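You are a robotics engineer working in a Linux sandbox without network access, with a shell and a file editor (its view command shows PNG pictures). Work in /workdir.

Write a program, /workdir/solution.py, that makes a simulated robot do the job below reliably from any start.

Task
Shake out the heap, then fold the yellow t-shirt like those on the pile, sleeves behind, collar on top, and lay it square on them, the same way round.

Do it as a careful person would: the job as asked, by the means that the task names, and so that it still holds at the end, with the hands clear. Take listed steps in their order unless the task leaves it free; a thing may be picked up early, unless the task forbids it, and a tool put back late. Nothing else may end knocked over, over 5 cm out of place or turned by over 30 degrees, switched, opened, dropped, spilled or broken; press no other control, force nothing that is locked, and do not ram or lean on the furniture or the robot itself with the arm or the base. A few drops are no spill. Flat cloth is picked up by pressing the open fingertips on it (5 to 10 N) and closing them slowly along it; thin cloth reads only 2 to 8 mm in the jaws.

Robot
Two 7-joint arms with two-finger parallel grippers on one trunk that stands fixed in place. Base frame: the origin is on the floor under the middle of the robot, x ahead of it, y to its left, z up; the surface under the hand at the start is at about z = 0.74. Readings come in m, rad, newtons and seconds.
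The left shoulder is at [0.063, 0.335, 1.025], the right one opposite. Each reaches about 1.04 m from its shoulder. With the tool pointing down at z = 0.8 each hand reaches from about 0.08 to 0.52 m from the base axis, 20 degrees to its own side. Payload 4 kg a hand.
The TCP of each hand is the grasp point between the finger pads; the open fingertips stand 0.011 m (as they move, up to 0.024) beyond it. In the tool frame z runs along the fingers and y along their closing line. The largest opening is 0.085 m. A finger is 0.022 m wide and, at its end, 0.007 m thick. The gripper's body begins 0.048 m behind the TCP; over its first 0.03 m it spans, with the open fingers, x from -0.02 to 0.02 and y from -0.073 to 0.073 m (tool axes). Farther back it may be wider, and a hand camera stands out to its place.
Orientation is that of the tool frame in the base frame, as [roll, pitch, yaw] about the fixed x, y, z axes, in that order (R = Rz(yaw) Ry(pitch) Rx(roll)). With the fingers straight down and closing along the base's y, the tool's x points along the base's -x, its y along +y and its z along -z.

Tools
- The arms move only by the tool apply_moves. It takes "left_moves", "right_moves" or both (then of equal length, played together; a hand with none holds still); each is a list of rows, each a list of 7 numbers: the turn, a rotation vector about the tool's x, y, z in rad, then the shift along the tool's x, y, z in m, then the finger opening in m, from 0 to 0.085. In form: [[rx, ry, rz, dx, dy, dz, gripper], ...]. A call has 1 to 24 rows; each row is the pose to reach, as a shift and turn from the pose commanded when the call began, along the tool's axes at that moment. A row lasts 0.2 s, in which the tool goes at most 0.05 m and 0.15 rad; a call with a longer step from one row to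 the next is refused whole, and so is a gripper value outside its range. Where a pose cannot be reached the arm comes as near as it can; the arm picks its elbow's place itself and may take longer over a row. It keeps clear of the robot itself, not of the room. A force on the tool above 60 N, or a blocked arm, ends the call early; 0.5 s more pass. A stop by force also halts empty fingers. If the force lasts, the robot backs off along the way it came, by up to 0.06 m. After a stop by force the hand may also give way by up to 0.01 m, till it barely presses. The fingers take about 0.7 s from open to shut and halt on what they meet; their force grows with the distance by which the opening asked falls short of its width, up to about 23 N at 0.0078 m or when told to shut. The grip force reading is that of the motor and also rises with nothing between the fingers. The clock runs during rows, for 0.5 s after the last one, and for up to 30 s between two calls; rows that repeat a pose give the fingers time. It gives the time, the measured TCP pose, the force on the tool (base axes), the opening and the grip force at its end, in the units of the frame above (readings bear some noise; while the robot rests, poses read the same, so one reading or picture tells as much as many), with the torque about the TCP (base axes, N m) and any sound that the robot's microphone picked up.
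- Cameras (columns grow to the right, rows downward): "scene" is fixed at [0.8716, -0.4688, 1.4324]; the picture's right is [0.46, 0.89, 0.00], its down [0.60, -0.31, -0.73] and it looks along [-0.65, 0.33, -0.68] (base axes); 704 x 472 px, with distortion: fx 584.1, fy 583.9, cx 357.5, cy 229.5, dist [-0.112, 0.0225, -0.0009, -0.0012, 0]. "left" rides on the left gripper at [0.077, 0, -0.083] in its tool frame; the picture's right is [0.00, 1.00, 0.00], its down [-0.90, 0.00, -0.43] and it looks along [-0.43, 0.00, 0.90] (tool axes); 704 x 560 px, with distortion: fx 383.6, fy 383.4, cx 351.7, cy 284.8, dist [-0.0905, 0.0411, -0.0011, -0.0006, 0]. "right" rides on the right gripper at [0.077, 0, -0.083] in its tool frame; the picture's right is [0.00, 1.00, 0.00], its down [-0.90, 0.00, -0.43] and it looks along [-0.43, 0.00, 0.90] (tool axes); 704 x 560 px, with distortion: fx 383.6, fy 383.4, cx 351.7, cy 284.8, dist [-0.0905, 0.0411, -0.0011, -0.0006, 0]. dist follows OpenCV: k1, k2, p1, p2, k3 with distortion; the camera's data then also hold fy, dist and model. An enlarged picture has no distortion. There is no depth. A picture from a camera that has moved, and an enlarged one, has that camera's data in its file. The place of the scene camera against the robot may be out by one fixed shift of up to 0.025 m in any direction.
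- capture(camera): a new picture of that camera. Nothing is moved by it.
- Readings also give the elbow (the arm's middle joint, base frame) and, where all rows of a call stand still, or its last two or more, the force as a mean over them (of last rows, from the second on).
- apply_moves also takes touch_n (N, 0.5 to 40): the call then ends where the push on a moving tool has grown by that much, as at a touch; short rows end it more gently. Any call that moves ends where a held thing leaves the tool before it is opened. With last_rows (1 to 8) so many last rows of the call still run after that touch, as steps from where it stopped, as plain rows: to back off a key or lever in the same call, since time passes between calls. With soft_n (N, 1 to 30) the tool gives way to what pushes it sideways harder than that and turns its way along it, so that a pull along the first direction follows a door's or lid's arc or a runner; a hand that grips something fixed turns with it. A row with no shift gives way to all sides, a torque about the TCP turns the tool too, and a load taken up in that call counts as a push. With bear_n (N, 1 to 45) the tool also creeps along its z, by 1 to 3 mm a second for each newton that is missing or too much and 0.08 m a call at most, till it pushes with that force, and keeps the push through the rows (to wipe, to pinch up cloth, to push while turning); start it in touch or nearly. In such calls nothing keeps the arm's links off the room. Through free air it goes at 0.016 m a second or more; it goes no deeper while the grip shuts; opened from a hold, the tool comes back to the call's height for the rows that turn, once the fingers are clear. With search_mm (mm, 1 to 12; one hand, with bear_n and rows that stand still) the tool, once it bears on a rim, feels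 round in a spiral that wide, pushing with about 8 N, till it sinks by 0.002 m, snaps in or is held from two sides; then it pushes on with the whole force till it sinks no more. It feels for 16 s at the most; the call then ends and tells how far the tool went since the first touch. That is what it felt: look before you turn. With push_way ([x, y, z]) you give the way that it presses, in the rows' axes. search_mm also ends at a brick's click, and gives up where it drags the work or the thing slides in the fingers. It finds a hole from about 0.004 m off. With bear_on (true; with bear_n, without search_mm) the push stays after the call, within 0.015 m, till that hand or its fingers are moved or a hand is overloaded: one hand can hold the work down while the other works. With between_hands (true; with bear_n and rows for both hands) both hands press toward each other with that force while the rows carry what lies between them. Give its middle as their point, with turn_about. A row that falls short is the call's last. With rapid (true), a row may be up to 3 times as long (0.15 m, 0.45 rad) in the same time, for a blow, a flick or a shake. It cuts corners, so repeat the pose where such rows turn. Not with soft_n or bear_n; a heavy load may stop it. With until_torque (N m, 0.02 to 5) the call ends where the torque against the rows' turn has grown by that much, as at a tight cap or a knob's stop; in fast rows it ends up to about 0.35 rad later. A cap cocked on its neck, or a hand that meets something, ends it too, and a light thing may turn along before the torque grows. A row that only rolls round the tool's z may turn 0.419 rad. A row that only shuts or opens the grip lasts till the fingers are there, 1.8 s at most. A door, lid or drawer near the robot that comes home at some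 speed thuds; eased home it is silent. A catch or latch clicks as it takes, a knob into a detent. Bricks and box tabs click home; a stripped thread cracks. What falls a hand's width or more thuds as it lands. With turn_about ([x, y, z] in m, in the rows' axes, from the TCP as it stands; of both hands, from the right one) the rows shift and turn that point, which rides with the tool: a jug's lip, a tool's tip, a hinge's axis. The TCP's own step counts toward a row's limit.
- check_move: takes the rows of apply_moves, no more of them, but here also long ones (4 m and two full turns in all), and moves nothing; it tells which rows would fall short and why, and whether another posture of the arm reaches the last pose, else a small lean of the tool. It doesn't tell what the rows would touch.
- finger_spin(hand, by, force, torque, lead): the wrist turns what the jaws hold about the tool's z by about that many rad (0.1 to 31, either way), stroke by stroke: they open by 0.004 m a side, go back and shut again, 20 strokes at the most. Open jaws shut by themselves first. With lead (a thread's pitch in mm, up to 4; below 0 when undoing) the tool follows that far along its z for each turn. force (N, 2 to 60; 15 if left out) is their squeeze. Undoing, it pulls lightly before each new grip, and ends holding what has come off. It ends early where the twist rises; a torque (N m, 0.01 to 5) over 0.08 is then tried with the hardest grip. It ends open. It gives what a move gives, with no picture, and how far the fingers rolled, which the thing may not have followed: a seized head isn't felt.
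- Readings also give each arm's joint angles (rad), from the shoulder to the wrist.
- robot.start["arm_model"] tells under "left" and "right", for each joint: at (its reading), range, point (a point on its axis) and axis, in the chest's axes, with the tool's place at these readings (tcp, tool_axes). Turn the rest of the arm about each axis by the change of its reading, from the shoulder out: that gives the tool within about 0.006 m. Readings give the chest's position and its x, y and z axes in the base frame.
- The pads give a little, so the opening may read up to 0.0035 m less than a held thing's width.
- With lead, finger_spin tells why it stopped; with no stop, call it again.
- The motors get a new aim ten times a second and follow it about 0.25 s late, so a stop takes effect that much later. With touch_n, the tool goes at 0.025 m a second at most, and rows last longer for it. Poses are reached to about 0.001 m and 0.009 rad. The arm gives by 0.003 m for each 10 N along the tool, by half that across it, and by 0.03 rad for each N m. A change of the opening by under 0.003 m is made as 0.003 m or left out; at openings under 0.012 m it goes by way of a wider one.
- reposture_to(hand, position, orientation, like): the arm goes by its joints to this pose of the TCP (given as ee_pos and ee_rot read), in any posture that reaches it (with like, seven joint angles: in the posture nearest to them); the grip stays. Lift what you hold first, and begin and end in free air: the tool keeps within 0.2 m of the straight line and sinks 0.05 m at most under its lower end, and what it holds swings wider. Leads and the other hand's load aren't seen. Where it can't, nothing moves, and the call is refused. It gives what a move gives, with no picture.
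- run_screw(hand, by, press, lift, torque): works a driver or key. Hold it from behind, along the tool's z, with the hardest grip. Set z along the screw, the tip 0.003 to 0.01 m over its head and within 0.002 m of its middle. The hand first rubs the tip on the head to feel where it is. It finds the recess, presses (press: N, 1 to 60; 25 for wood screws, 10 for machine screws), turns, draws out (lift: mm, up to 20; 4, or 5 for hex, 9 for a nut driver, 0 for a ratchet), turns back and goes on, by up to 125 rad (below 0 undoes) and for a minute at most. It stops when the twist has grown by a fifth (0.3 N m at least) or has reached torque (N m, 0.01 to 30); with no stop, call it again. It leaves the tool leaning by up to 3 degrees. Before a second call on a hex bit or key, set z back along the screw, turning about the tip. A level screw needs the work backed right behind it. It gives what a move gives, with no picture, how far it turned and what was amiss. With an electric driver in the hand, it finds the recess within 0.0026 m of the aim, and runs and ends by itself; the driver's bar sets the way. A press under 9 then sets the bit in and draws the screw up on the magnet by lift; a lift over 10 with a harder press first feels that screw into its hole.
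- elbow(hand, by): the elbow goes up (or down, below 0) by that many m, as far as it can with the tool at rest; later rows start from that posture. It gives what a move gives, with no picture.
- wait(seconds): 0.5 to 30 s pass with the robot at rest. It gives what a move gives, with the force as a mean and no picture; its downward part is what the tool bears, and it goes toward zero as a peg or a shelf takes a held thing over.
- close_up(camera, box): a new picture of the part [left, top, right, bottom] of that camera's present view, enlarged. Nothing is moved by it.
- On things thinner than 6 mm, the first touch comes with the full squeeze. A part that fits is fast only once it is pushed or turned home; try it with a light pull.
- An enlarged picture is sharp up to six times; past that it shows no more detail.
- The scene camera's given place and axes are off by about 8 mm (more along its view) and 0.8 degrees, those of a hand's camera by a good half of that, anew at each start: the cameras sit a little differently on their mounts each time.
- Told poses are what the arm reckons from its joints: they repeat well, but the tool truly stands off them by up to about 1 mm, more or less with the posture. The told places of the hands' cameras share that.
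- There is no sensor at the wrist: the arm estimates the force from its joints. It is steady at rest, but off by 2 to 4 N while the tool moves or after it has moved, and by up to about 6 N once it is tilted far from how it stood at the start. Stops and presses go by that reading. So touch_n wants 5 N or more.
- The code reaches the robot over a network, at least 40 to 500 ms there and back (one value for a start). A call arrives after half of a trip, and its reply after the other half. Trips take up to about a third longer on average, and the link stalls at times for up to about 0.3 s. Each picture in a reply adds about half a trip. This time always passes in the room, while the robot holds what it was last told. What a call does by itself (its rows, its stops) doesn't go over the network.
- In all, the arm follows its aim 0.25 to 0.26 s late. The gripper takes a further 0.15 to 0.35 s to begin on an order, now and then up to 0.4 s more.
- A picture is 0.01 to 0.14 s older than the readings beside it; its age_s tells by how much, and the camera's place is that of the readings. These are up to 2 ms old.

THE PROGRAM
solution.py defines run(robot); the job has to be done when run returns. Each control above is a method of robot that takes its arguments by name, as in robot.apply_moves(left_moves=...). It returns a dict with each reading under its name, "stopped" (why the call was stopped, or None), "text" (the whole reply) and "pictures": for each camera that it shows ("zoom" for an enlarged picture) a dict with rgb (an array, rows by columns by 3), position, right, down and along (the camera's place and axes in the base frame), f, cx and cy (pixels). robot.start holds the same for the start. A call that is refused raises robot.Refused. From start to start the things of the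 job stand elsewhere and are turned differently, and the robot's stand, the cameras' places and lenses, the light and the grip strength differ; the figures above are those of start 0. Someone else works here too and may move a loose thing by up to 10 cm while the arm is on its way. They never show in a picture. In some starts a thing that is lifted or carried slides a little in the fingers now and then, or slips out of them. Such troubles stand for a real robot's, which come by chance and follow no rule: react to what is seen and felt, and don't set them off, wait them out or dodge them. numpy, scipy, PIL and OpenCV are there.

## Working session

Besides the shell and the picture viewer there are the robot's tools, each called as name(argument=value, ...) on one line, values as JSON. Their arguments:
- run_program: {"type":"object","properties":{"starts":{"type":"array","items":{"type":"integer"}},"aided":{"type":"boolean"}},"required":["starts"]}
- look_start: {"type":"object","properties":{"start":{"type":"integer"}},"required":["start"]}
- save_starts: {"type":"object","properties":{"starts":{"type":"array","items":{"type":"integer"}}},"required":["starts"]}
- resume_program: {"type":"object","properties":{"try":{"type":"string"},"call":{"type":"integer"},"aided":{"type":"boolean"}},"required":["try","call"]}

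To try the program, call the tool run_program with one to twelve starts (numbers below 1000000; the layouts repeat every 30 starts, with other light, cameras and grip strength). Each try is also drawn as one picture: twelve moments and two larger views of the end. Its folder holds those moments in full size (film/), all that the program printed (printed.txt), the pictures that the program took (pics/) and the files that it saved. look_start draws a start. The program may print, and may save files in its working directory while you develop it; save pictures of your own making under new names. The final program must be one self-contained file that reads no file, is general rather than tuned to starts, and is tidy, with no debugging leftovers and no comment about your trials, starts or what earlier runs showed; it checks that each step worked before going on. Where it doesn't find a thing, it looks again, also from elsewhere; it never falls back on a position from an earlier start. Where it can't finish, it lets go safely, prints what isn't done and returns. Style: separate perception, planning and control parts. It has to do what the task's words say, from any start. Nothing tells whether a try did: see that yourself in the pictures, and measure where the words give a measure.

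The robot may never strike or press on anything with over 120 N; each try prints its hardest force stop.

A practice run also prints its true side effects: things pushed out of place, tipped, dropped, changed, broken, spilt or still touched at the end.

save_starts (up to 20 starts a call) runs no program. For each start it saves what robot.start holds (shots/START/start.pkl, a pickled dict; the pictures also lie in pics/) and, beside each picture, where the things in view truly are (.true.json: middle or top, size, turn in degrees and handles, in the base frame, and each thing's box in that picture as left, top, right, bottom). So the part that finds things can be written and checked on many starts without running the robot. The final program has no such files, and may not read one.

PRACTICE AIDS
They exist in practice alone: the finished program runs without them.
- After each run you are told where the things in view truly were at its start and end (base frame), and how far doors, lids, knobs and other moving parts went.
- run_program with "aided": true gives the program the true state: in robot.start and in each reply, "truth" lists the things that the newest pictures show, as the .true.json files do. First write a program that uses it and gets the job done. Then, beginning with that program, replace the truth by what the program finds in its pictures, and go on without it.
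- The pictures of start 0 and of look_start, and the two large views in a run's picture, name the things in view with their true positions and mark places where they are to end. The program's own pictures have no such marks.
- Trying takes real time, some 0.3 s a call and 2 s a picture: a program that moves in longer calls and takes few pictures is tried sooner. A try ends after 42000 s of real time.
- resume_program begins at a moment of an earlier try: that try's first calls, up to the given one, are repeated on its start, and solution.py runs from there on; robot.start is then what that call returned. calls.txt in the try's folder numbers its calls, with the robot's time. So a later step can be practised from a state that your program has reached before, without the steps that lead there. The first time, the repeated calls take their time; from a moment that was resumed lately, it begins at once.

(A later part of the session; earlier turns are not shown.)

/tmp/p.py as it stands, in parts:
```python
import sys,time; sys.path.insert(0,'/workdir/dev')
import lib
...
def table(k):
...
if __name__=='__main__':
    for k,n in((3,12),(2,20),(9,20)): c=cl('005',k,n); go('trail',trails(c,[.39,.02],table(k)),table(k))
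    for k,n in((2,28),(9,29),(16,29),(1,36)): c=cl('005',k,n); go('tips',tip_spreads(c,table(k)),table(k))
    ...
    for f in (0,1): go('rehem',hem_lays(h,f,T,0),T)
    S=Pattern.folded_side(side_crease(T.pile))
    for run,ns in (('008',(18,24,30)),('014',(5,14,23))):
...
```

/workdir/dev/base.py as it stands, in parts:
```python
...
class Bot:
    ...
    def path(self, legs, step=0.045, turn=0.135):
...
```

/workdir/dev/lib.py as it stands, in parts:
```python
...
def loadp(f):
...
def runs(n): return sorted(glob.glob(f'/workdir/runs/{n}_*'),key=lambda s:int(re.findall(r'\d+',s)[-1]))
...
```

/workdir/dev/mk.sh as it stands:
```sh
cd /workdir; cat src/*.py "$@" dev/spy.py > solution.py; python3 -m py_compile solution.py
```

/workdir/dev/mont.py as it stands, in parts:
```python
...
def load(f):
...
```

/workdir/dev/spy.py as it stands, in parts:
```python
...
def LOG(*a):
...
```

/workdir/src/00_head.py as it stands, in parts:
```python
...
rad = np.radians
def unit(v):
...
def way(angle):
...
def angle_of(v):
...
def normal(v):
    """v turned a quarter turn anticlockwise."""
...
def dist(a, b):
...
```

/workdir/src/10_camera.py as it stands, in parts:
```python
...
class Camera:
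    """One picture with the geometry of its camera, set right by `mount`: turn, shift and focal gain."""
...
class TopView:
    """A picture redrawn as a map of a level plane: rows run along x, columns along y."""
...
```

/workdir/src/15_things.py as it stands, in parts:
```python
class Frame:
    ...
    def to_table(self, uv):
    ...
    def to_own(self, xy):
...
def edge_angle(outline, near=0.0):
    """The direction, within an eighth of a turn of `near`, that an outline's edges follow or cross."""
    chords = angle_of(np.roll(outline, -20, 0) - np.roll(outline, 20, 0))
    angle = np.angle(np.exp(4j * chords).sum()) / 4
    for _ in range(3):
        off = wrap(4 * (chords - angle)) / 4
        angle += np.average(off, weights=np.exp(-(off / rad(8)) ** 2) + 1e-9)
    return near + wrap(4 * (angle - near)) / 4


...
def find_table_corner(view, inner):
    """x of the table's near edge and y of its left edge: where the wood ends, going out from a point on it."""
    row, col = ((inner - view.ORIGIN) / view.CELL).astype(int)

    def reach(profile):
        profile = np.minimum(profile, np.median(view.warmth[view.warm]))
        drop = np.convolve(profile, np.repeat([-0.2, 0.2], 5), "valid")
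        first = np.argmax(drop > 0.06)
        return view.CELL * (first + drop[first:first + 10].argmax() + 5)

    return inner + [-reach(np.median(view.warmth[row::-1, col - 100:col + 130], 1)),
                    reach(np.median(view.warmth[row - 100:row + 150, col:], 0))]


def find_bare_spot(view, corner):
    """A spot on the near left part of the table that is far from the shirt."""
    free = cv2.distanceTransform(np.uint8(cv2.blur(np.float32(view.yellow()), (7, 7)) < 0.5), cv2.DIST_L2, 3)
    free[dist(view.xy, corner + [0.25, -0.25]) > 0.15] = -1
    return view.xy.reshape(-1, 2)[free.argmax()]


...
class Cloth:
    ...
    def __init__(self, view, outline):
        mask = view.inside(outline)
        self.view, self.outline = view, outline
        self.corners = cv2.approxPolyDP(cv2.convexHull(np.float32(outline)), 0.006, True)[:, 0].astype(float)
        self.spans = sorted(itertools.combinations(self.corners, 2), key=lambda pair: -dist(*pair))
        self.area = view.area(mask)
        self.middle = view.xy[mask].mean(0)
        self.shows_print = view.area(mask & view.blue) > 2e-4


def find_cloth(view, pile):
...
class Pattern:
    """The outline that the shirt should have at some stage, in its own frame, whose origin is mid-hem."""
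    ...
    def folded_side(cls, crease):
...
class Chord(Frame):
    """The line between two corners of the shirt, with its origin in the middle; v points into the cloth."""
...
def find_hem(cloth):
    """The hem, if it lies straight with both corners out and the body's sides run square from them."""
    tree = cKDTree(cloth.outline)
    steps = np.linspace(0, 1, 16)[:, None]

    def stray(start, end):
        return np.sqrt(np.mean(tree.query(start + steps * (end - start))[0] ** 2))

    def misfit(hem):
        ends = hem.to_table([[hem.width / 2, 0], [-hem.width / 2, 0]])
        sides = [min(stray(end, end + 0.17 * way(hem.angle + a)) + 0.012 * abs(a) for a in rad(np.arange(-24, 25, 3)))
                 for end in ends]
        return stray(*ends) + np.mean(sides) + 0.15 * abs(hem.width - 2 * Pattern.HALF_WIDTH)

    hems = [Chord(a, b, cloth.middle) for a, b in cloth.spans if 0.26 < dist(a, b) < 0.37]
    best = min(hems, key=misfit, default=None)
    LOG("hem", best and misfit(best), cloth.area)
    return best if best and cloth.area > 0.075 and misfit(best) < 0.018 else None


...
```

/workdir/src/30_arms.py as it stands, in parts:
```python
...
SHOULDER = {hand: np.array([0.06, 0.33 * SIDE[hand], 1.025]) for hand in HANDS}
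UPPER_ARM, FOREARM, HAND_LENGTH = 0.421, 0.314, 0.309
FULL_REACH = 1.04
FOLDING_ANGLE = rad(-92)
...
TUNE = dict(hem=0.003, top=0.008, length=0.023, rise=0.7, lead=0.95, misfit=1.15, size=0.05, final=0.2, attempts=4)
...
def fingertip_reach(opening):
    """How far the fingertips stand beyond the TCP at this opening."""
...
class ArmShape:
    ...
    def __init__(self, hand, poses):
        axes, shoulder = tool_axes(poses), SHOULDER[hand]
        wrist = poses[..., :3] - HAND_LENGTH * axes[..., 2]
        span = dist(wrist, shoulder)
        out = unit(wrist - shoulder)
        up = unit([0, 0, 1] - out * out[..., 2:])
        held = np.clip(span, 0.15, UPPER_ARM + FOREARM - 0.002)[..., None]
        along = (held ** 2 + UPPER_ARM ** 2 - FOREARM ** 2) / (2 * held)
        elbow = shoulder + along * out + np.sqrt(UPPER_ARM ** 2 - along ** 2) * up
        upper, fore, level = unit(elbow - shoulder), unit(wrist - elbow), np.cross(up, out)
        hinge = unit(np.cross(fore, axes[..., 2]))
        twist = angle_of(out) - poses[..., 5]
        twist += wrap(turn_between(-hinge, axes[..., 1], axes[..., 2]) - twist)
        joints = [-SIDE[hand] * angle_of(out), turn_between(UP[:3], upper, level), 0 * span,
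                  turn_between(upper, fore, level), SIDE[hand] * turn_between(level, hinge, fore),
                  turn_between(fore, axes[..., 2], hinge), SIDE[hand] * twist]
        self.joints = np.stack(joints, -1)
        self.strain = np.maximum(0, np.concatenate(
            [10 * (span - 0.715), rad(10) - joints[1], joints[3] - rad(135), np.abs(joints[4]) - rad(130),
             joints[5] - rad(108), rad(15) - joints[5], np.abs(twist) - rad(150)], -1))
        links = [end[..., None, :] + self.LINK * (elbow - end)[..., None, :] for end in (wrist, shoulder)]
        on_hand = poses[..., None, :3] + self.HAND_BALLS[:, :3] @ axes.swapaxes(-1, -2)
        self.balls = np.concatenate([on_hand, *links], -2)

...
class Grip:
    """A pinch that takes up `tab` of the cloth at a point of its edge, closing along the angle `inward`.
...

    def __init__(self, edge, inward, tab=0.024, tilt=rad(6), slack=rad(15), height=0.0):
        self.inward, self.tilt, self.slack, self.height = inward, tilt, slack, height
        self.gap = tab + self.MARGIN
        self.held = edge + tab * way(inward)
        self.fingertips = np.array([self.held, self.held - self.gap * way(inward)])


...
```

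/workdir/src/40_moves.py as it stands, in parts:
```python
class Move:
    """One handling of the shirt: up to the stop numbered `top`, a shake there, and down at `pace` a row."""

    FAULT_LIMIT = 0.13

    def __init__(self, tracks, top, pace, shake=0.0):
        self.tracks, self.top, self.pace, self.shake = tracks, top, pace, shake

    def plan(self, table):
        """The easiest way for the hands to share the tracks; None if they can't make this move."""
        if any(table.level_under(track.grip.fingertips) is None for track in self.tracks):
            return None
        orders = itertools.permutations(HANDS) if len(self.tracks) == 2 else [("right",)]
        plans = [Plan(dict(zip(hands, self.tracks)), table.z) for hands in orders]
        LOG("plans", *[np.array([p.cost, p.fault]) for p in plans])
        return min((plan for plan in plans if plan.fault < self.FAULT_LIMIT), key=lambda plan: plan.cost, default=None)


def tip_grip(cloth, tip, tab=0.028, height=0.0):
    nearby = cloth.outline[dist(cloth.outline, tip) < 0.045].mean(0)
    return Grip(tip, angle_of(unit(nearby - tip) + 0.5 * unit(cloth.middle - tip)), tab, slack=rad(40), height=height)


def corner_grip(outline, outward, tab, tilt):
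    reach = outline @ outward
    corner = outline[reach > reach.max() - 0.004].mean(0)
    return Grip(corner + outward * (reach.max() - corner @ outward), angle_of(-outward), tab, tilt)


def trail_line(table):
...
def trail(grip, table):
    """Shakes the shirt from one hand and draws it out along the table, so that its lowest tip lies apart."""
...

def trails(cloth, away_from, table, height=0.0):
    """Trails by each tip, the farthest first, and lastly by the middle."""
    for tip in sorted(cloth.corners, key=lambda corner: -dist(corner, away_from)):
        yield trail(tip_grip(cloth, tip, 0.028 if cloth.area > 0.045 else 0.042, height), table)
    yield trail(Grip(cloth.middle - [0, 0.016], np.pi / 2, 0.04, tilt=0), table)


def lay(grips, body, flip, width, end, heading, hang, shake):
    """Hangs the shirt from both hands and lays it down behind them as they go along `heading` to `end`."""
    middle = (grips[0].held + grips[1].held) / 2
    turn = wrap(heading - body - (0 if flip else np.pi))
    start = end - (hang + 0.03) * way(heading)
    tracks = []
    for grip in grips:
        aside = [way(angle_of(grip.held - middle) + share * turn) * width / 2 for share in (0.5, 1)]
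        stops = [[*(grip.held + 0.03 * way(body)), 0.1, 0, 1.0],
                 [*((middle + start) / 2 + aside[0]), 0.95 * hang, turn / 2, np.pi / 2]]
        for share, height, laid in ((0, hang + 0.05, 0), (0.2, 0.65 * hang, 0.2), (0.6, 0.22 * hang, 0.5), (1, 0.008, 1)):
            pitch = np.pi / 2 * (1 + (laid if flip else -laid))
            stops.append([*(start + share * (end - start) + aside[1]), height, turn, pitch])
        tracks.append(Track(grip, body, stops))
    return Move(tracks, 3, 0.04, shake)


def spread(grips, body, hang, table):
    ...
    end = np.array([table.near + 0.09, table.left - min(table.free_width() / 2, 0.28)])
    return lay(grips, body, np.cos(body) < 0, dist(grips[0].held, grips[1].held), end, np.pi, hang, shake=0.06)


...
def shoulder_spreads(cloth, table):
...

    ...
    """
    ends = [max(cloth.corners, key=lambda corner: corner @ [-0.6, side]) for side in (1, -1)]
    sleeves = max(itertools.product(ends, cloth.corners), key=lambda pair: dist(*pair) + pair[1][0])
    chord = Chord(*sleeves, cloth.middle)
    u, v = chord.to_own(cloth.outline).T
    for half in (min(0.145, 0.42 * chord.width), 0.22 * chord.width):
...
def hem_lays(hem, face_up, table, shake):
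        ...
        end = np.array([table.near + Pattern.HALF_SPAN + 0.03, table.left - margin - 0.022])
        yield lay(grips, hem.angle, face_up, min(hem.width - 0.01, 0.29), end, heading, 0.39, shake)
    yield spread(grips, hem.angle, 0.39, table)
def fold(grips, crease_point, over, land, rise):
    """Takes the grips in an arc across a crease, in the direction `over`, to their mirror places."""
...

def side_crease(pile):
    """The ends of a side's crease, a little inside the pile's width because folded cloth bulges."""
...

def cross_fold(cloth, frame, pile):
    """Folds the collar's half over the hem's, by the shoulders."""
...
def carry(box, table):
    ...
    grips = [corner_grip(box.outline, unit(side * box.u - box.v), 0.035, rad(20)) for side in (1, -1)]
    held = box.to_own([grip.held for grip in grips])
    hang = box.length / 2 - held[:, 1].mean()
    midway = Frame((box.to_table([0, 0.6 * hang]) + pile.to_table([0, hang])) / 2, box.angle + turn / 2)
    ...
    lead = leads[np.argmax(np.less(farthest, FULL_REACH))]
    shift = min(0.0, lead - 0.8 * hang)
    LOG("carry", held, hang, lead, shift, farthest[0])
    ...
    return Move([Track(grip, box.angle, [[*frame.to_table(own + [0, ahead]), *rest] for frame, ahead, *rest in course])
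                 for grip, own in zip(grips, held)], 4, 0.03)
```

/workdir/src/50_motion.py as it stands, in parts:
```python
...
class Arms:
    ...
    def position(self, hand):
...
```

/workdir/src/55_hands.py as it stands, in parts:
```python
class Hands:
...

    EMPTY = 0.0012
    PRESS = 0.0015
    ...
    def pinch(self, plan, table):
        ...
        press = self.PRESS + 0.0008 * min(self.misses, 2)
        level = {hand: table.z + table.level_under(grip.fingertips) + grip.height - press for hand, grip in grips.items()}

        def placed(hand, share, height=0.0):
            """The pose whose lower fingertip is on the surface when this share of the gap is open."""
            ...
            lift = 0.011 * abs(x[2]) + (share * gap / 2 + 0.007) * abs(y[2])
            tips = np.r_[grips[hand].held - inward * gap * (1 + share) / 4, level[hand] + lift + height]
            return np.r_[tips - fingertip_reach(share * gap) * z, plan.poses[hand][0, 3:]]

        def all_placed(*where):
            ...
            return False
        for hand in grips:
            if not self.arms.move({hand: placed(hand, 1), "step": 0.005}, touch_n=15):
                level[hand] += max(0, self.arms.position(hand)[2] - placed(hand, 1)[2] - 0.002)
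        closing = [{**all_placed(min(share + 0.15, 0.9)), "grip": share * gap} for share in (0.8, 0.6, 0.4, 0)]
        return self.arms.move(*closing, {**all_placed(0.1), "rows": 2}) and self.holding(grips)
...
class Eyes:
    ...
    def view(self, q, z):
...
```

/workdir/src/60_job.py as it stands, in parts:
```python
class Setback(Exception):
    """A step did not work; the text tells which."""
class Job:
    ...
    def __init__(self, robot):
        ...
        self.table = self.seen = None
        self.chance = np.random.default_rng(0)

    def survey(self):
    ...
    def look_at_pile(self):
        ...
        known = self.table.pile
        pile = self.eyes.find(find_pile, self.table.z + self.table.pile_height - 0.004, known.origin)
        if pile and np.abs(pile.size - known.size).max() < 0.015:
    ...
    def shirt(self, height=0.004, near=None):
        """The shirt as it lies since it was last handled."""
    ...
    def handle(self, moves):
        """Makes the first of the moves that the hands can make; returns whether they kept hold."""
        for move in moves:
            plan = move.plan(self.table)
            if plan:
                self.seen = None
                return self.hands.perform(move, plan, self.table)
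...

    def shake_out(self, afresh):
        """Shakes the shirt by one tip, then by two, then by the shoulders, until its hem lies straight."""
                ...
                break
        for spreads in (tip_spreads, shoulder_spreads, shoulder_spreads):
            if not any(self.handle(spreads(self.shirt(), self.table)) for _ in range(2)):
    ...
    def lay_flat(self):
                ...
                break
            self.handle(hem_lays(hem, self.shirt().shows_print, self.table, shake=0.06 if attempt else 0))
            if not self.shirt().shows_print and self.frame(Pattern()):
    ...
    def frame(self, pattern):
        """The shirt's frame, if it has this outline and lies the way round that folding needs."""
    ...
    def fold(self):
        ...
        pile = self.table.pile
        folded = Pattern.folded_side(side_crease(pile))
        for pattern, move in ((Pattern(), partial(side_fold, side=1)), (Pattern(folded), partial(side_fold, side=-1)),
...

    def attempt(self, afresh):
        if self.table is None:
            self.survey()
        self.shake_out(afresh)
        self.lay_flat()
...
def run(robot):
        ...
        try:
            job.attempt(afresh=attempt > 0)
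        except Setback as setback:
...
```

View /workdir/pics/m.png

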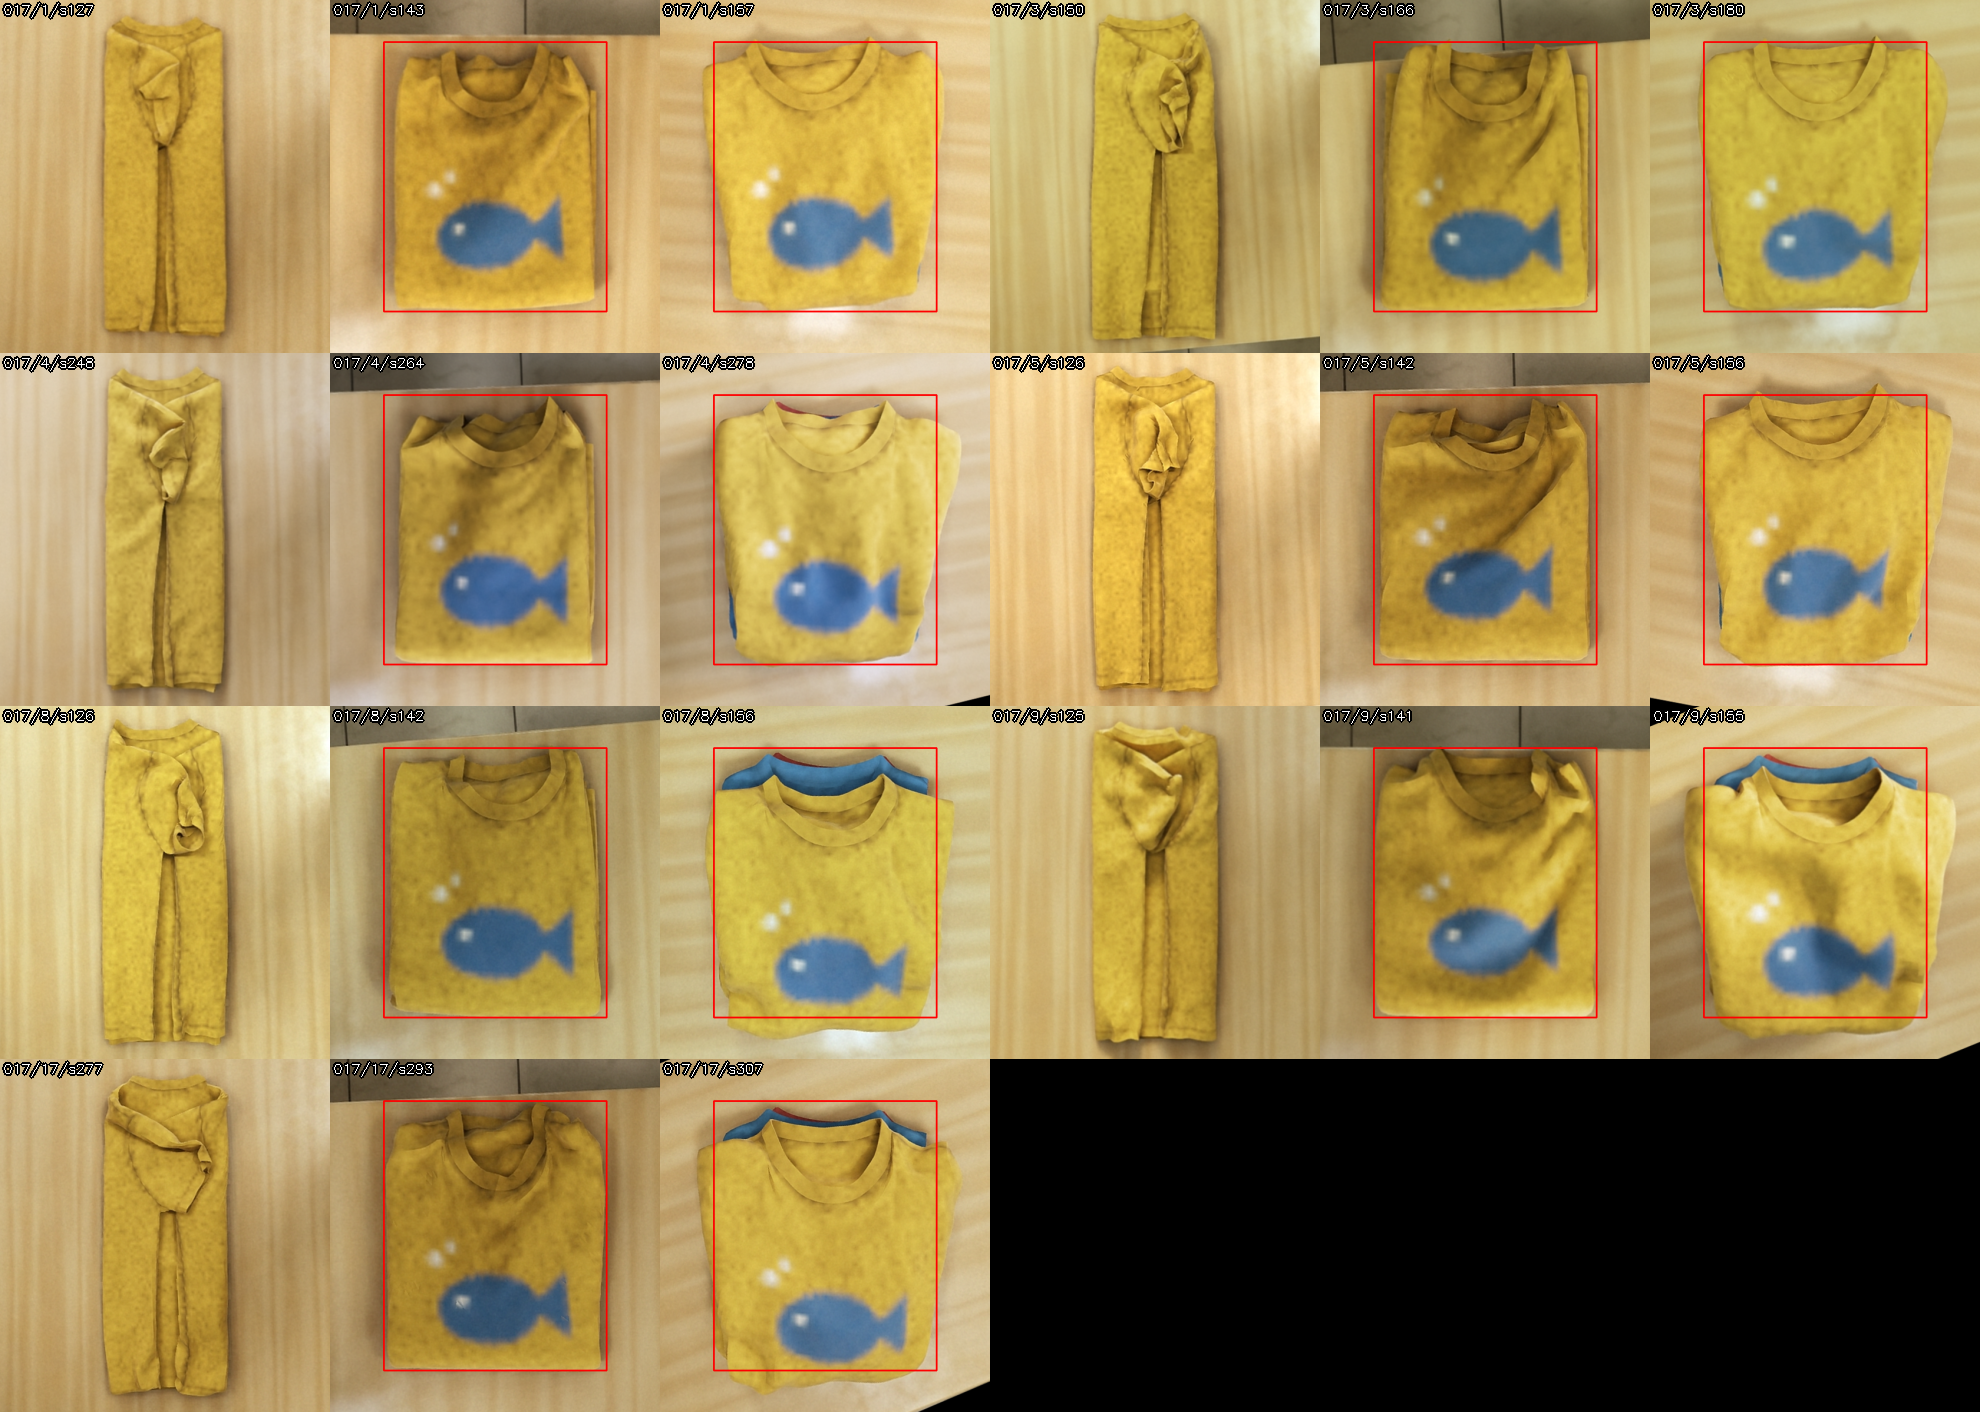

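```bash
cd /workdir && for r in runs/01[0-7]_*; do echo $r $(grep "close_up\|capture" $r/log.txt | grep -o "real=[0-9]* \[0\.[0-9]*" | sed 's/.*\[//' | tail -6); done; cat runs/017*/log.txt | grep -o " w0\.00[01][0-9]*" | sort | uniq -c; grep -n "def lay" -A32 runs/008_start10/solution.py | head -90
```

```text
runs/010_start10 0.782 0.788 0.817
runs/011_start10 0.782 0.782 0.83
runs/012_start10 0.766 0.78 0.822
runs/013_start10 0.766 0.818
runs/014_start10 0.766 0.768 0.778 0.788 0.822
runs/015_start10 0.788 0.83
runs/016_start10 0.788 0.831
runs/017_start0 0.781 0.779 0.767 0.785 0.794 0.79
runs/017_start1 0.788 0.771 0.775 0.784 0.782 0.819
runs/017_start12 0.782 0.782 0.8 0.807 0.787 0.784
runs/017_start13 0.777 0.785 0.806 0.795 0.8 0.796
runs/017_start17 0.789 0.776 0.77 0.782 0.782 0.821
runs/017_start2 0.802 0.804 0.793 0.791 0.8 0.793
runs/017_start3 0.77 0.772 0.777 0.777 0.779 0.818
runs/017_start4 0.768 0.77 0.77 0.781 0.779 0.819
runs/017_start5 0.784 0.771 0.775 0.782 0.784 0.82
runs/017_start7 0.784 0.766 0.76 0.761 0.767 0.773
runs/017_start8 0.768 0.771 0.776 0.783 0.778 0.828
runs/017_start9 0.775 0.77 0.766 0.777 0.776 0.818
      1  w0.0004
      1  w0.0008
      4  w0.0012
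     21  w0.0015
      7  w0.0016
      7  w0.0017
     16  w0.0019
410:def lay_tracks(grips, body, flip, width, end, toward, hang, base=0.0, land=0.008, lead=0.03, tilt=rad(30)):
411-    m = (grips[0].held + grips[1].held) / 2
412-    turn = wrap(toward - angle_of(body) - (0 if flip else np.pi))
413-    start = end - (hang + lead) * way(toward)
414-    tr = []
415-    for g in grips:
416-        p = g.held
417-        o = way(angle_of(p - m) + turn) * width / 2
418-        half = way(angle_of(p - m) + turn / 2) * width / 2
419-        tr.append(Track(g, [[*(p + 0.03 * body), 0.1], [*((m + start) / 2 + half), hang * 0.95], [*(start + o), hang + 0.05], [*(start + 0.2 * (end - start) + o), hang * 0.65], [*(start + 0.6 * (end - start) + o), hang * 0.22], [*(end + o), land]],
420-                        np.array([0, .5, 1, 1, 1, 1]) * turn, np.array([0, 0, 0, .3, .7, 1]) * (-tilt if flip else tilt)))
421-    return either(*tr)
422-
423-
424-def carry_tracks(B, pile, end, top=0.042, tab=0.035, skew=rad(45), tilt=rad(20)):
425-    """end=-1: by the fold end, +1: by the collar end."""
426-    turn = wrap(pile.angle - B.angle)
427-    own = B.to_own(B.outline)
428-    tr = []
429-    for s in (1, -1):
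430-        out = np.array([s * np.sin(skew), end * np.cos(skew)])
431-        k = own @ out
432-        c = own[k > k.max() - 0.004].mean(0)
433-        c += out * (k.max() - c @ out)
434-        g = Grip(B.to_table(c), angle_of(B.to_table(-out) - B.origin), tab, tilt)
435-        h = B.to_own(g.held)
436-        L = B.length / 2 + abs(h[1])
437-        back = np.array([0, -end])
438-        tr.append(Track(g, [[*B.to_table(h + 0.15 * L * back), 0.5 * L], [*B.to_table(h + 0.6 * L * back), L + 0.02],
439-                            [*Frame((B.origin + pile.origin) / 2, B.angle + turn / 2).to_table(h + 0.6 * L * back), L + top + 0.04],
440-                            [*pile.to_table(h + L * back), L + top + 0.03], [*pile.to_table(h + 0.9 * L * back), L + top - 0.01],
441-                            [*pile.to_table(h + 0.45 * L * back), 0.6 * L + top], [*pile.to_table(h + 0.12 * L * back), 0.28 * L + top], [*pile.to_table(h), top + 0.015]],
442-                        np.array([0, 0, .5, 1, 1, 1, 1, 1]) * turn, rad(25)))
--
504:    def lay(self, grips, body, flip, width, end, toward, hang):
505-        P = self.best(lay_tracks(grips, body, flip, width, end, toward, hang))
506-        self.pinch(P)
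507-        self.go(P, [1, 2, 3, 3, 3], 0.055, rapid=True)
508-        self.go(P, [4, 5, 6])
509-        self.release(P, way(toward))
510-
511-    def fold(self, grips, line_point, over, land):
512-        P = self.best(fold_tracks(grips, line_point, over, land))
513-        self.pinch(P)
514-        self.go(P, range(1, 7), 0.035)
515-        self.release(P, over)
516-
517-    def carry(self, B, pile, end):
518-        P = self.best(carry_tracks(B, pile, end))
519-        self.pinch(P)
520-        self.robot.capture(camera="right")
521-        self.go(P, [1, 2, 3, 4, 4, 4])
522-        for c in ("left", "right", "scene"):
523-            self.robot.capture(camera=c)
524-        self.go(P, [5, 6, 7, 8], 0.03)
525-        self.release(P, end * pile.v)
526-
527-
528-def body_frame(o, F):
529-    for _ in range(2):
530-        u, v = F.to_own(o).T
531-        lines = [np.polyfit(v[k], u[k], 1) for k in ((s * u > 0.08) & (v > 0.04) & (v < 0.2) for s in (1, -1))]
532-        a, b = (lines[0] + lines[1]) / 2
533-        hem = np.median(v[(np.abs(u) < 0.1) & (v < 0.1)])
534-        F = Frame(F.to_table([a * hem + b, hem]), F.angle - np.arctan(a))
535-    return F
536-
```

```bash
cd /workdir && cat > /tmp/ed.py <<'EOF'
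import re
def sub(f,a,b):
    s=open('/workdir/src/'+f).read(); assert s.count(a)==1,(f,a,s.count(a)); open('/workdir/src/'+f,'w').write(s.replace(a,b))
def between(f,a,b,new):
    s=open('/workdir/src/'+f).read(); i=s.index(a); j=s.index(b,i) if b else len(s); open('/workdir/src/'+f,'w').write(s[:i]+new+s[j:])
EOF
cp /tmp/ed.py dev/ed.py; cat > /tmp/e1.py <<'EOF'
import sys; sys.path.insert(0,'/workdir/dev')
from ed import *
between('15_things.py','    def reach(profile):','def find_bare_spot','''    def reach(strip):
        drop = np.convolve(np.percentile(strip, 75, axis=1), np.repeat([-0.2, 0.2], 5), "valid")
        first = np.argmax(drop > 0.14)
        return view.CELL * (first + drop[first:first + 10].argmax() + 5)

    return inner + [-reach(brightness[row::-1, col - 100:col + 130]), reach(brightness[row - 100:row + 150, col:].T)]


''')
sub('15_things.py','''view.CELL).astype(int)

    def reach''','''view.CELL).astype(int)
    brightness = np.log(view.rgb[..., 0] + 6.0)

    def reach''')
sub('15_things.py','''        self.middle = view.xy[mask].mean(0)
''','''        self.heaped, self.open = self.area < 0.045, self.area > 0.108
        self.middle = view.xy[mask].mean(0)
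''')
sub('15_things.py','misfit(best) < 0.018 else','misfit(best) < (0.021 if cloth.open else 0.018) else')
sub('30_arms.py','FULL_REACH = 1.04','FULL_REACH = 1.056')
between('30_arms.py','TUNE =','\n','TUNE = dict(hem=0.003, top=0.0165, skew=0.003, length=0.023, rise=0.7, lead=0.95, misfit=1.15, size=0.05, final=0.2, attempts=2, drag=0.03, shake=0, pace=0.03, stretch=0.0, moves=13)')
sub('30_arms.py','rad(15) - joints[5],','0.6 * (rad(15) - joints[5]),')
sub('40_moves.py','FAULT_LIMIT = 0.13','FAULT_LIMIT = 0.18')
between('40_moves.py','def tip_grip','def corner_grip','''def tip_grip(cloth, tip):
    nearby = cloth.outline[dist(cloth.outline, tip) < 0.045].mean(0)
    inward = angle_of(unit(nearby - tip) + 0.5 * unit(cloth.middle - tip))
    return Grip(tip, inward, 0.042 if cloth.heaped else 0.028, slack=rad(40))


''')
between('40_moves.py','def trails','def lay','''def trails(cloth, table, trailed):
    """Trails by each tip, the likeliest to be a sleeve or a corner of the hem first, and lastly by the middle."""
    start, end = trail_line(table)

    def merit(tip):
        if trailed:
            return dist(tip, end) + 0.7 * abs((tip - end) @ normal(unit(start - end)))
        return dist(tip, cloth.middle) + (0 if cloth.heaped else tip[0])

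    for tip in sorted(cloth.corners, key=merit, reverse=True):
        yield trail(tip_grip(cloth, tip), table)
    yield trail(Grip(cloth.middle - [0, 0.016], np.pi / 2, 0.04, tilt=0), table)


''')
sub('40_moves.py','heading, hang, shake):','heading, hang, drag, shake):')
sub('40_moves.py','(hang + 0.03) * way(heading)','(hang + drag) * way(heading)')
sub('40_moves.py','end, np.pi, hang, shake=0.06)','end, np.pi, hang, 0.08, 0.06)')
sub('40_moves.py','heading, 0.39, shake)','heading, 0.39, TUNE["drag"], shake)')
sub('40_moves.py','''    sleeves = max(itertools.product(ends, cloth.corners), key=lambda pair: dist(*pair) + pair[1][0])
    chord = Chord(*sleeves, cloth.middle)''','''    sleeves = max(itertools.product(ends, cloth.corners), key=lambda pair: dist(*pair) + pair[1][0])
    chord = Chord(*(ends if cloth.open else sleeves), cloth.middle)''')
between('40_moves.py','def side_crease','def cross_fold','''def side_crease(pile, side):
    """The ends of a side's crease. They lie inside the pile's width, since the shoulders widen when carried."""
    return np.array([(pile.width / 2 - TUNE["hem"], 0), (pile.width / 2 - TUNE["top"] + TUNE["skew"] * side, Pattern.SHOULDER_LINE)])


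def side_fold(cloth, frame, pile, side):
    """Folds one side over the back, by the hem's corner and the sleeve."""
    u, v = (frame.to_own(cloth.outline) * [side, 1]).T
    sleeve_v = v[np.abs(u - min(0.18, u.max() - 0.02)) < 0.003].max() - 0.035
    edges = [(u[(v > 0.015) & (v < 0.04)].max(), 0.02), (min(u[np.abs(v - sleeve_v) < 0.003].max() - 0.003, 0.21), sleeve_v)]
    LOG("edges", np.array(edges), u.max())
    crease = frame.to_table(side_crease(pile, side) * [side, 1])
    over = side * normal(unit(crease[1] - crease[0]))
    grips = [Grip(edge, angle_of(over)) for edge in frame.to_table(np.multiply(edges, [side, 1]))]
    return fold(grips, crease[0], over, 0.014, 0.85)


''')
sub('40_moves.py','shift = min(0.0, lead - 0.8 * hang)','shift = min(0.0, lead - 0.87 * hang + 0.005)')
sub('40_moves.py','''    held = box.to_own([grip.held for grip in grips])
''','''    held = box.to_own([grip.held for grip in grips]) + [[TUNE["stretch"], 0], [-TUNE["stretch"], 0]]
''')
sub('40_moves.py','zip(grips, held)], 4, 0.03)','zip(grips, held)], 4, TUNE["pace"])')
sub('30_arms.py',''', slack=rad(15), height=0.0):
        self.inward, self.tilt, self.slack, self.height = inward, tilt, slack, height''',''', slack=rad(15)):
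        self.inward, self.tilt, self.slack = inward, tilt, slack''')
sub('55_hands.py',' + grip.height - press',' - press')
sub('55_hands.py','EMPTY = 0.0012','EMPTY = 0.0009')
sub('55_hands.py','''            tips = np.r_[grips[hand].held - inward * gap * (1 + share) / 4, level[hand] + lift + height]
            return np.r_[tips - fingertip_reach(share * gap) * z, plan.poses[hand][0, 3:]]''','''            tips = np.r_[grips[hand].held - inward * gap * (1 + share) / 4, level[hand] + lift]
            hover = height * np.r_[0.25 * unit(SHOULDER[hand][:2] - tips[:2]), 1]
            return np.r_[tips + hover - fingertip_reach(share * gap) * z, plan.poses[hand][0, 3:]]''')
sub('55_hands.py','''        for hand in grips:
            if not self.arms.move({hand: placed(hand, 1), "step": 0.005}, touch_n=15):
                level[hand] += max(0, self.arms.position(hand)[2] - placed(hand, 1)[2] - 0.002)
''','''        if not self.arms.move({**all_placed(1), "step": 0.005}, touch_n=15):
            for hand in grips:
                if not self.arms.move({hand: placed(hand, 1), "step": 0.005}, touch_n=12):
                    level[hand] += max(0, self.arms.position(hand)[2] - placed(hand, 1)[2] - 0.002)
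''')
sub('60_job.py','''        self.chance = np.random.default_rng(0)
''','''        self.moves_left = TUNE["moves"]
''')
sub('60_job.py',' - 0.004, known',', known')
sub('60_job.py','''        for move in moves:
            plan = move.plan(self.table)
            if plan:
''','''        self.moves_left -= 1
        if self.moves_left < 0:
            raise Setback("the shirt has been handled too often")
        for move in moves:
            plan = move.plan(self.table)
            if plan:
''')
between('60_job.py','    def shake_out','        for spreads in','''    def shake_out(self):
        """Shakes the shirt by one tip, then by two, then by the shoulders, until its hem lies straight."""
        shakes = 0
        for _ in range(6):
            shakes += self.handle(trails(self.shirt(), self.table, trailed=shakes > 0))
            if shakes == 4 or shakes and dist(*self.shirt().spans[0]) > 0.47:
                break
''')
sub('60_job.py','shake=0.06 if attempt else 0)','shake=0.06 if attempt else TUNE["shake"])')
between('60_job.py','        folded = Pattern','            for _ in range(3):','''        first, second = (Pattern.folded_side(side_crease(pile, side)) for side in (1, -1))
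        for pattern, move in ((Pattern(), partial(side_fold, side=1)), (Pattern(first), partial(side_fold, side=-1)),
                              (Pattern(first, second), cross_fold)):
''')
sub('60_job.py','def attempt(self, afresh)','def attempt(self)')
sub('60_job.py','self.shake_out(afresh)','self.shake_out()')
sub('60_job.py','job.attempt(afresh=attempt > 0)','job.attempt()')
EOF
python3 /tmp/e1.py && sed -i 's/trails(c,\[.39,.02\],table(k))/trails(c,table(k),1)/; s/side_crease(T.pile)/side_crease(T.pile,1)/' /tmp/p.py && cp /tmp/p.py dev/p.py && python3 dev/p.py | cut -c1-230
cat > /tmp/sp.py <<'EOF'
import sys; sys.path.insert(0,'/workdir/dev')
from lib import *
from p import table
for r in runs('017'):
    k=int(r.split('start')[1]); o=[]
    for f in sorted(glob.glob(r+'/s*shake*.pkl'))[:14]:
        c=find_cloth(TopView(Camera(loadp(f)['pic']),.744),table(k).pile)
        if c: o.append(f"{dist(*c.spans[0]):.2f}/{c.area*1000:.0f}")
    print(k,*o)
EOF
python3 /tmp/sp.py
```

```text
trail plans [0.172, 0.001] 0.1 ('r', [[2, 8, -5], [52, 14, -8], [9, 3, -7]])
trail plans [0.276, 0.003] 0.1 ('r', [[1, 7, 66], [53, 7, 71], [11, 2, 77]])
trail plans [0.166, 0.001] 0.1 ('r', [[1, 6, 1], [53, 8, 1], [9, 1, 1]])
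tips plans [0.399, 0.004] [1063.577, 1.711] 1.7 ('l', [[5, -4, 50], [16, -25, 89], [-11, -32, -17]]) ('r', [[7, 10, 50], [17, 5, -96], [-7, 33, 14]])
tips plans [0.425, 0.005] [302.449, 1.16] 1.5 ('l', [[5, -3, 58], [16, -26, 89], [-3, -33, -4]]) ('r', [[9, 9, 43], [17, 4, -96], [-6, 33, 12]])
tips plans [0.031, 0.0] [300.489, 1.001] 1.2 ('l', [[3, -6, 30], [16, -23, 90], [-8, -32, -13]]) ('r', [[-4, 6, 30], [19, 17, -90], [8, 33, -13]])
tips plans [0.328, 0.004] [324.069, 1.027] 0.6 ('l', [[7, -2, -107], [16, -24, -89], [5, -6, -181]]) ('r', [[5, 10, 49], [17, 6, -93], [5, 33, -6]])
should plans [0.44, 0.005] [289.757, 0.887] 2.8 ('l', [[2, -1, -126], [43, -17, -91], [39, -3, -90]]) ('r', [[-5, 3, 54], [35, 0, 92], [6, -10, 90]])
     [np.float64(0.166), np.float64(0.151)]
should plans [0.25, 0.002] [7.646, 0.092] 2.6 ('l', [[-5, -3, -58], [43, -17, -90], [39, -3, -90]]) ('r', [[-5, -3, 122], [36, 0, 92], [7, -10, 90]])
     [np.float64(0.156), np.float64(0.162)]
should plans [0.421, 0.005] [16.684, 0.291] 2.9 ('l', [[3, 0, -138], [40, -15, -92], [38, -2, -90]]) ('r', [[-4, 4, 45], [39, 0, 92], [12, -11, 90]])
     [np.float64(0.209), np.float64(0.09)]
should plans [0.249, 0.002] [18.52, 0.211] 2.7 ('l', [[-4, -4, -54], [42, -17, -90], [39, -3, -90]]) ('r', [[-5, -3, 127], [36, 0, 92], [8, -11, 90]])
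     [np.float64(0.158), np.float64(0.155)]
should plans [0.37, 0.004] [179.821, 0.808] 3.4 ('l', [[1, 0, -127], [43, -16, -91], [39, -3, -90]]) ('r', [[-5, 3, 53], [36, 0, 92], [8, -10, 90]])
     [np.float64(0.184), np.float64(0.13)]
should plans [0.244, 0.002] [15.982, 0.18] 2.0 ('l', [[-4, -4, -49], [42, -16, -90], [39, -3, -90]]) ('r', [[-4, -4, 131], [37, 0, 92], [9, -10, 90]])
     [np.float64(0.156), np.float64(0.161)]
should plans [0.553, 0.007] [1014.606, 2.674] 4.1 ('l', [[5, -2, -132], [42, -15, -92], [39, -2, -90]]) ('r', [[-4, 4, 51], [37, 0, 92], [9, -11, 90]])
     [np.float64(0.156), np.float64(0.164)]
hem 0.006 0.1 hem plans [0.142, 0.0] [9.601, 0.075] 1.9 ('l', [[-6, -1, -91], [8, -33, -3], [0, -37, -2]]) ('r', [[-6, 0, -91], [21, 15, -4], [19, -11, -3]])
hem plans [0.228, 0.01] [62.368, 0.484] 2.8 ('l', [[-5, 0, 89], [39, -46, -1], [6, -46, -2]]) ('r', [[-6, 0, 89], [-5, 5, -2], [-2, -14, -2]])
hem 0.017 0.132 hem plans [0.239, 0.003] [8.699, 0.068] 1.6 ('l', [[-2, -6, -89], [10, -32, -3], [1, -37, -2]]) ('r', [[-6, 0, -92], [22, 16, -3], [18, -10, -3]])
hem plans [0.318, 0.008] [29.922, 0.329] 3.8 ('l', [[-1, -5, 90], [37, -48, 1], [6, -46, -2]]) ('r', [[-6, 0, 88], [-5, 5, -2], [-1, -14, -2]])
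hem 0.01 0.114 hem plans [0.25, 0.004] [9.493, 0.071] 1.1 ('l', [[-1, -5, -97], [9, -33, -3], [1, -37, -2]]) ('r', [[-6, 1, -100], [22, 15, -3], [19, -10, -3]])
hem plans [0.328, 0.01] [26.909, 0.323] 2.4 ('l', [[-1, -4, 82], [39, -46, 2], [7, -45, -2]]) ('r', [[-6, 1, 80], [-5, 3, -2], [-3, -14, -2]])
hem 0.005 0.149 rehem plans [0.33, 0.004] [0.296, 0.01] 2.1 ('r', [[3, -4, -4], [-5, 4, -1], [-2, -14, -2]]) ('l', [[1, -22, -3], [39, -46, 2], [6, -46, -2]])
rehem plans [0.47, 0.004] [1.53, 0.031] 1.7 ('l', [[0, -7, -4], [44, -18, -90], [39, -3, -90]]) ('r', [[12, -2, 180], [39, -6, 96], [9, -11, 90]])
[0.581 0.097] 266.6 0.51 edges [[0.166, 0.02], [0.21, 0.34]] 0.24 fold plans [0.034, 0.005] [282.781, 0.888] 3.4 ('l', [[6, 0, -92], [1, 0, -92], [-25, 0, -92]]) ('r', [[4, -4, 88], [1, -1, 88], [-25, 1, 88]])
[0.574 0.097] 265.6 0.52 edges [[0.167, 0.02], [0.21, 0.353]] 0.263 fold plans [0.047, 0.002] [34.445, 0.364] 3.9 ('l', [[-3, -2, -96], [2, -1, -96], [31, -2, -97]]) ('r', [[-6, 1, 83], [0, -1, 83], [29, -7, 83]])
[0.586 0.098] 267.1 1.3 fold plans [0.226, 0.003] [2.944, 0.015] 0.8 ('l', [[15, 3, -50], [19, -6, -4], [20, -25, 42]]) ('r', [[-4, 14, 40], [-8, 11, -4], [6, -1, -48]])
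[0.581 0.096] 266.6 0.51 edges [[0.166, 0.02], [0.21, 0.34]] 0.24 fold plans [0.034, 0.006] [282.142, 0.885] 4.2 ('l', [[6, 0, -92], [1, 0, -92], [-25, -1, -92]]) ('r', [[4, -4, 88], [1, -1, 88], [-25, 1, 88]])
[0.575 0.095] 267.4 0.59 edges [[0.163, 0.02], [0.21, 0.349]] 0.251 fold plans [0.048, 0.002] [25.947, 0.295] 5.4 ('l', [[-3, -2, -94], [2, -1, -95], [31, -1, -95]]) ('r', [[-4, 1, 85], [1, -1, 85], [29, -7, 85]])
[0.583 0.1  ] 265.8 0.56 fold plans [0.478, 0.01] [3.431, 0.028] 2.1 ('l', [[23, -4, -51], [27, -10, -3], [26, -32, 39]]) ('r', [[-13, 20, 35], [-17, 12, -3], [-1, 7, -46]])
carry [[0.065, -0.085], [-0.065, -0.085]] 0.195 0.185 0.0 0.94 carry10 plans [324.69, 0.625] [0.112, 0.001] 3.1 ('r', [[-11, 17, 43], [1, 12, -76], [18, 28, -31]]) ('l', [[17, 10, -47], [21, -46, -76], [19, -31, -121]])
carry [[0.065, -0.085], [-0.065, -0.085]] 0.195 0.185 0.0 1.026 carry1 plans [617.973, 1.239] [0.234, 0.006] 3.5 ('r', [[-11, 17, 43], [8, 10, -88], [22, 22, -43]]) ('l', [[17, 10, -47], [29, -68, -93], [25, -38, -133]])
carry [[0.065, -0.085], [-0.065, -0.085]] 0.195 0.185 0.0 1.035 carry3 plans [326.45, 1.094] [0.288, 0.004] 4.0 ('r', [[-11, 17, 43], [7, 12, -101], [26, 17, -56]]) ('l', [[17, 10, -47], [30, -74, -102], [16, -35, -146]])
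carry [[0.065, -0.085], [-0.065, -0.085]] 0.195 0.185 0.0 0.973 carry7 plans [639.505, 0.949] [0.442, 0.042] 2.9 ('r', [[-11, 17, 43], [4, 9, -62], [3, 26, -17]]) ('l', [[17, 11, -47], [30, -49, -63], [19, -49, -110]])
carry [[0.065, -0.085], [-0.065, -0.085]] 0.195 0.176 0.0 1.062 carry8 plans [529.689, 1.089] [2.299, 0.101] 2.9 ('r', [[-11, 17, 43], [10, 8, -96], [26, 14, -53]]) ('l', [[17, 10, -47], [39, -78, -81], [18, -40, -144]])
carry [[0.065, -0.085], [-0.065, -0.085]] 0.195 0.161 -0.004 1.075 carry9 plans [213.942, 0.866] [2.754, 0.105] 2.3 ('r', [[-11, 17, 43], [12, 11, -113], [28, 11, -68]]) ('l', [[17, 11, -47], [39, -79, -83], [11, -41, -158]])
carry [[0.065, -0.085], [-0.065, -0.085]] 0.195 0.165 0.0 1.072 carry17 plans [288.451, 0.92] [3.047, 0.111] 2.2 ('r', [[-11, 17, 43], [10, 7, -112], [29, 9, -68]]) ('l', [[17, 10, -48], [35, -80, -86], [10, -41, -159]])
carry [[0.065, -0.085], [-0.065, -0.085]] 0.195 0.185 0.0 1.043 carry19 plans [236.127, 0.884] [0.392, 0.026] 2.3 ('r', [[-11, 17, 43], [10, 10, -102], [26, 16, -57]]) ('l', [[17, 10, -48], [37, -75, -102], [16, -37, -147]])
0 0.24/29 0.44/68 0.51/77 0.47/86 0.47/107 0.44/53 0.45/66 0.40/50 0.41/88 0.46/103 0.43/100 0.42/46 0.48/60 0.43/44
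1 0.24/28 0.41/54 0.51/67 0.49/97 0.50/123
2 0.24/29 0.41/54 0.45/65 0.46/59 0.44/67 0.44/57 0.46/82 0.44/59 0.44/52 0.43/68 0.43/56 0.38/50 0.39/60 0.46/65
3 0.25/30 0.42/55 0.39/41 0.49/45 0.50/109
4 0.24/27 0.40/49 0.51/55 0.48/93 0.47/114 0.43/93 0.42/48 0.41/48 0.42/59 0.40/65 0.44/55 0.39/47 0.46/52 0.45/78
5 0.24/28 0.41/57 0.49/58 0.47/93 0.51/127
7 0.26/35 0.45/60 0.49/80 0.46/83 0.46/108 0.48/75 0.46/72 0.46/64 0.45/92 0.49/122 0.49/74 0.50/84 0.44/79 0.49/115
8 0.24/29 0.38/45 0.48/60 0.49/97 0.51/143
9 0.26/35 0.44/71 0.49/60 0.52/116
12 0.26/37 0.39/50 0.42/53 0.53/57 0.50/57 0.49/93 0.51/137 0.51/135 0.45/106 0.45/52 0.45/67 0.45/55 0.45/54 0.46/61
13 0.26/34 0.44/62 0.51/102 0.49/99 0.44/58 0.49/60 0.44/68 0.43/68 0.42/68 0.44/65 0.47/49 0.49/103 0.39/50 0.38/59
17 0.24/29 0.43/54 0.43/55 0.41/57 0.46/55 0.50/110 0.45/97 0.46/110 0.48/59 0.46/65 0.46/93 0.44/67 0.46/56 0.47/58
```

```bash
cd /workdir && cat > dev/var.py <<'EOF'
# var.py "starts:dict" ... -> dev/v.py
import sys,pickle
o={}
for a in sys.argv[1:]:
    ks,d=a.split(':',1)
    for k in ks.split(','):
        s=pickle.load(open(f'/workdir/shots/{k}/start.pkl','rb')); o[round(float(s['pictures']['scene']['position'][0]),4)]=eval(f'dict({d})')
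open('/workdir/dev/v.py','w').write(f'''

_run0 = run


def run(robot):
    v = {o}.get(round(float(robot.start["pictures"]["scene"]["position"][0]), 4), {{}})
    TUNE.update(v)
    LOG("VAR", v)
    _run0(robot)
''')
print(len(o))
EOF
python3 dev/var.py "0,6,8,12:pace=.044" "2,9,10,13:hem=0.0,top=.0205,stretch=.004" "7,11,14,17:hem=.0015,top=.0185,drag=.08,shake=.06,pace=.044,stretch=.004" && sh dev/mk.sh dev/v.py && python3 dev/fake.py; grep -v "^#" /tmp/fake/log.txt | cut -c1-150 | head -40
```

```text
12
The shirt lies folded on the pile.
VAR {'hem': 0.0, 'top': 0.0205, 'stretch': 0.004}
mount [0.0016, -0.0005, -0.0133, 0.0018, 0.0014, 0.0097, -0.0016]
table 0.74 [0.2885, 0.149] 0.782 [0.452, -0.5675] [0.1806, 0.2198]
plans [0.181, 0.0012]
plans [0.184, 0.0008]
plans [0.0426, 0.0003] [267.8908, 1.0352]
hem 0.0316 0.0908
plans [0.2393, 0.0017] [15.7306, 0.18]
hem 0.0119 0.1127
pile (array([ 0.4537, -0.5673]), np.float64(14.4), array([0.1748, 0.2125])) True
hem 0.0119 0.1127
plans [0.1361, 0.0004] [8.549, 0.0657]
frame [0.5752, 0.0956] 267.4282 0.6697
frame [0.5752, 0.0956] 267.4282 0.6697
edges [[0.1637, 0.02], [0.21, 0.3359]] 0.2365
plans [0.0368, 0.0057] [2.7595, 0.0157]
frame [0.5703, 0.096] 267.6403 0.4237
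edges [[0.1619, 0.02], [0.21, 0.3466]] 0.2495
plans [0.026, 0.0016] [28.3329, 0.2739]
frame [0.5774, 0.0993] 267.0205 0.4568
plans [0.5131, 0.0101] [3.3279, 0.0273]
pile (array([ 0.4537, -0.5673]), np.float64(14.4), array([0.1748, 0.2125])) True
bundle [0.5663, 0.0026] 440.6974 [0.1825, 0.2133] 0.9405 True
carry [[0.0619, -0.0786], [-0.0579, -0.0762]] 0.1841 0.1749 0.0 0.9466
plans [355.5941, 0.5965] [0.0847, 0.0004]
FINAL [[0.0236, 0.0043], [-0.0003, -0.0005]] [0.1981, 0.2163] 0.0
```

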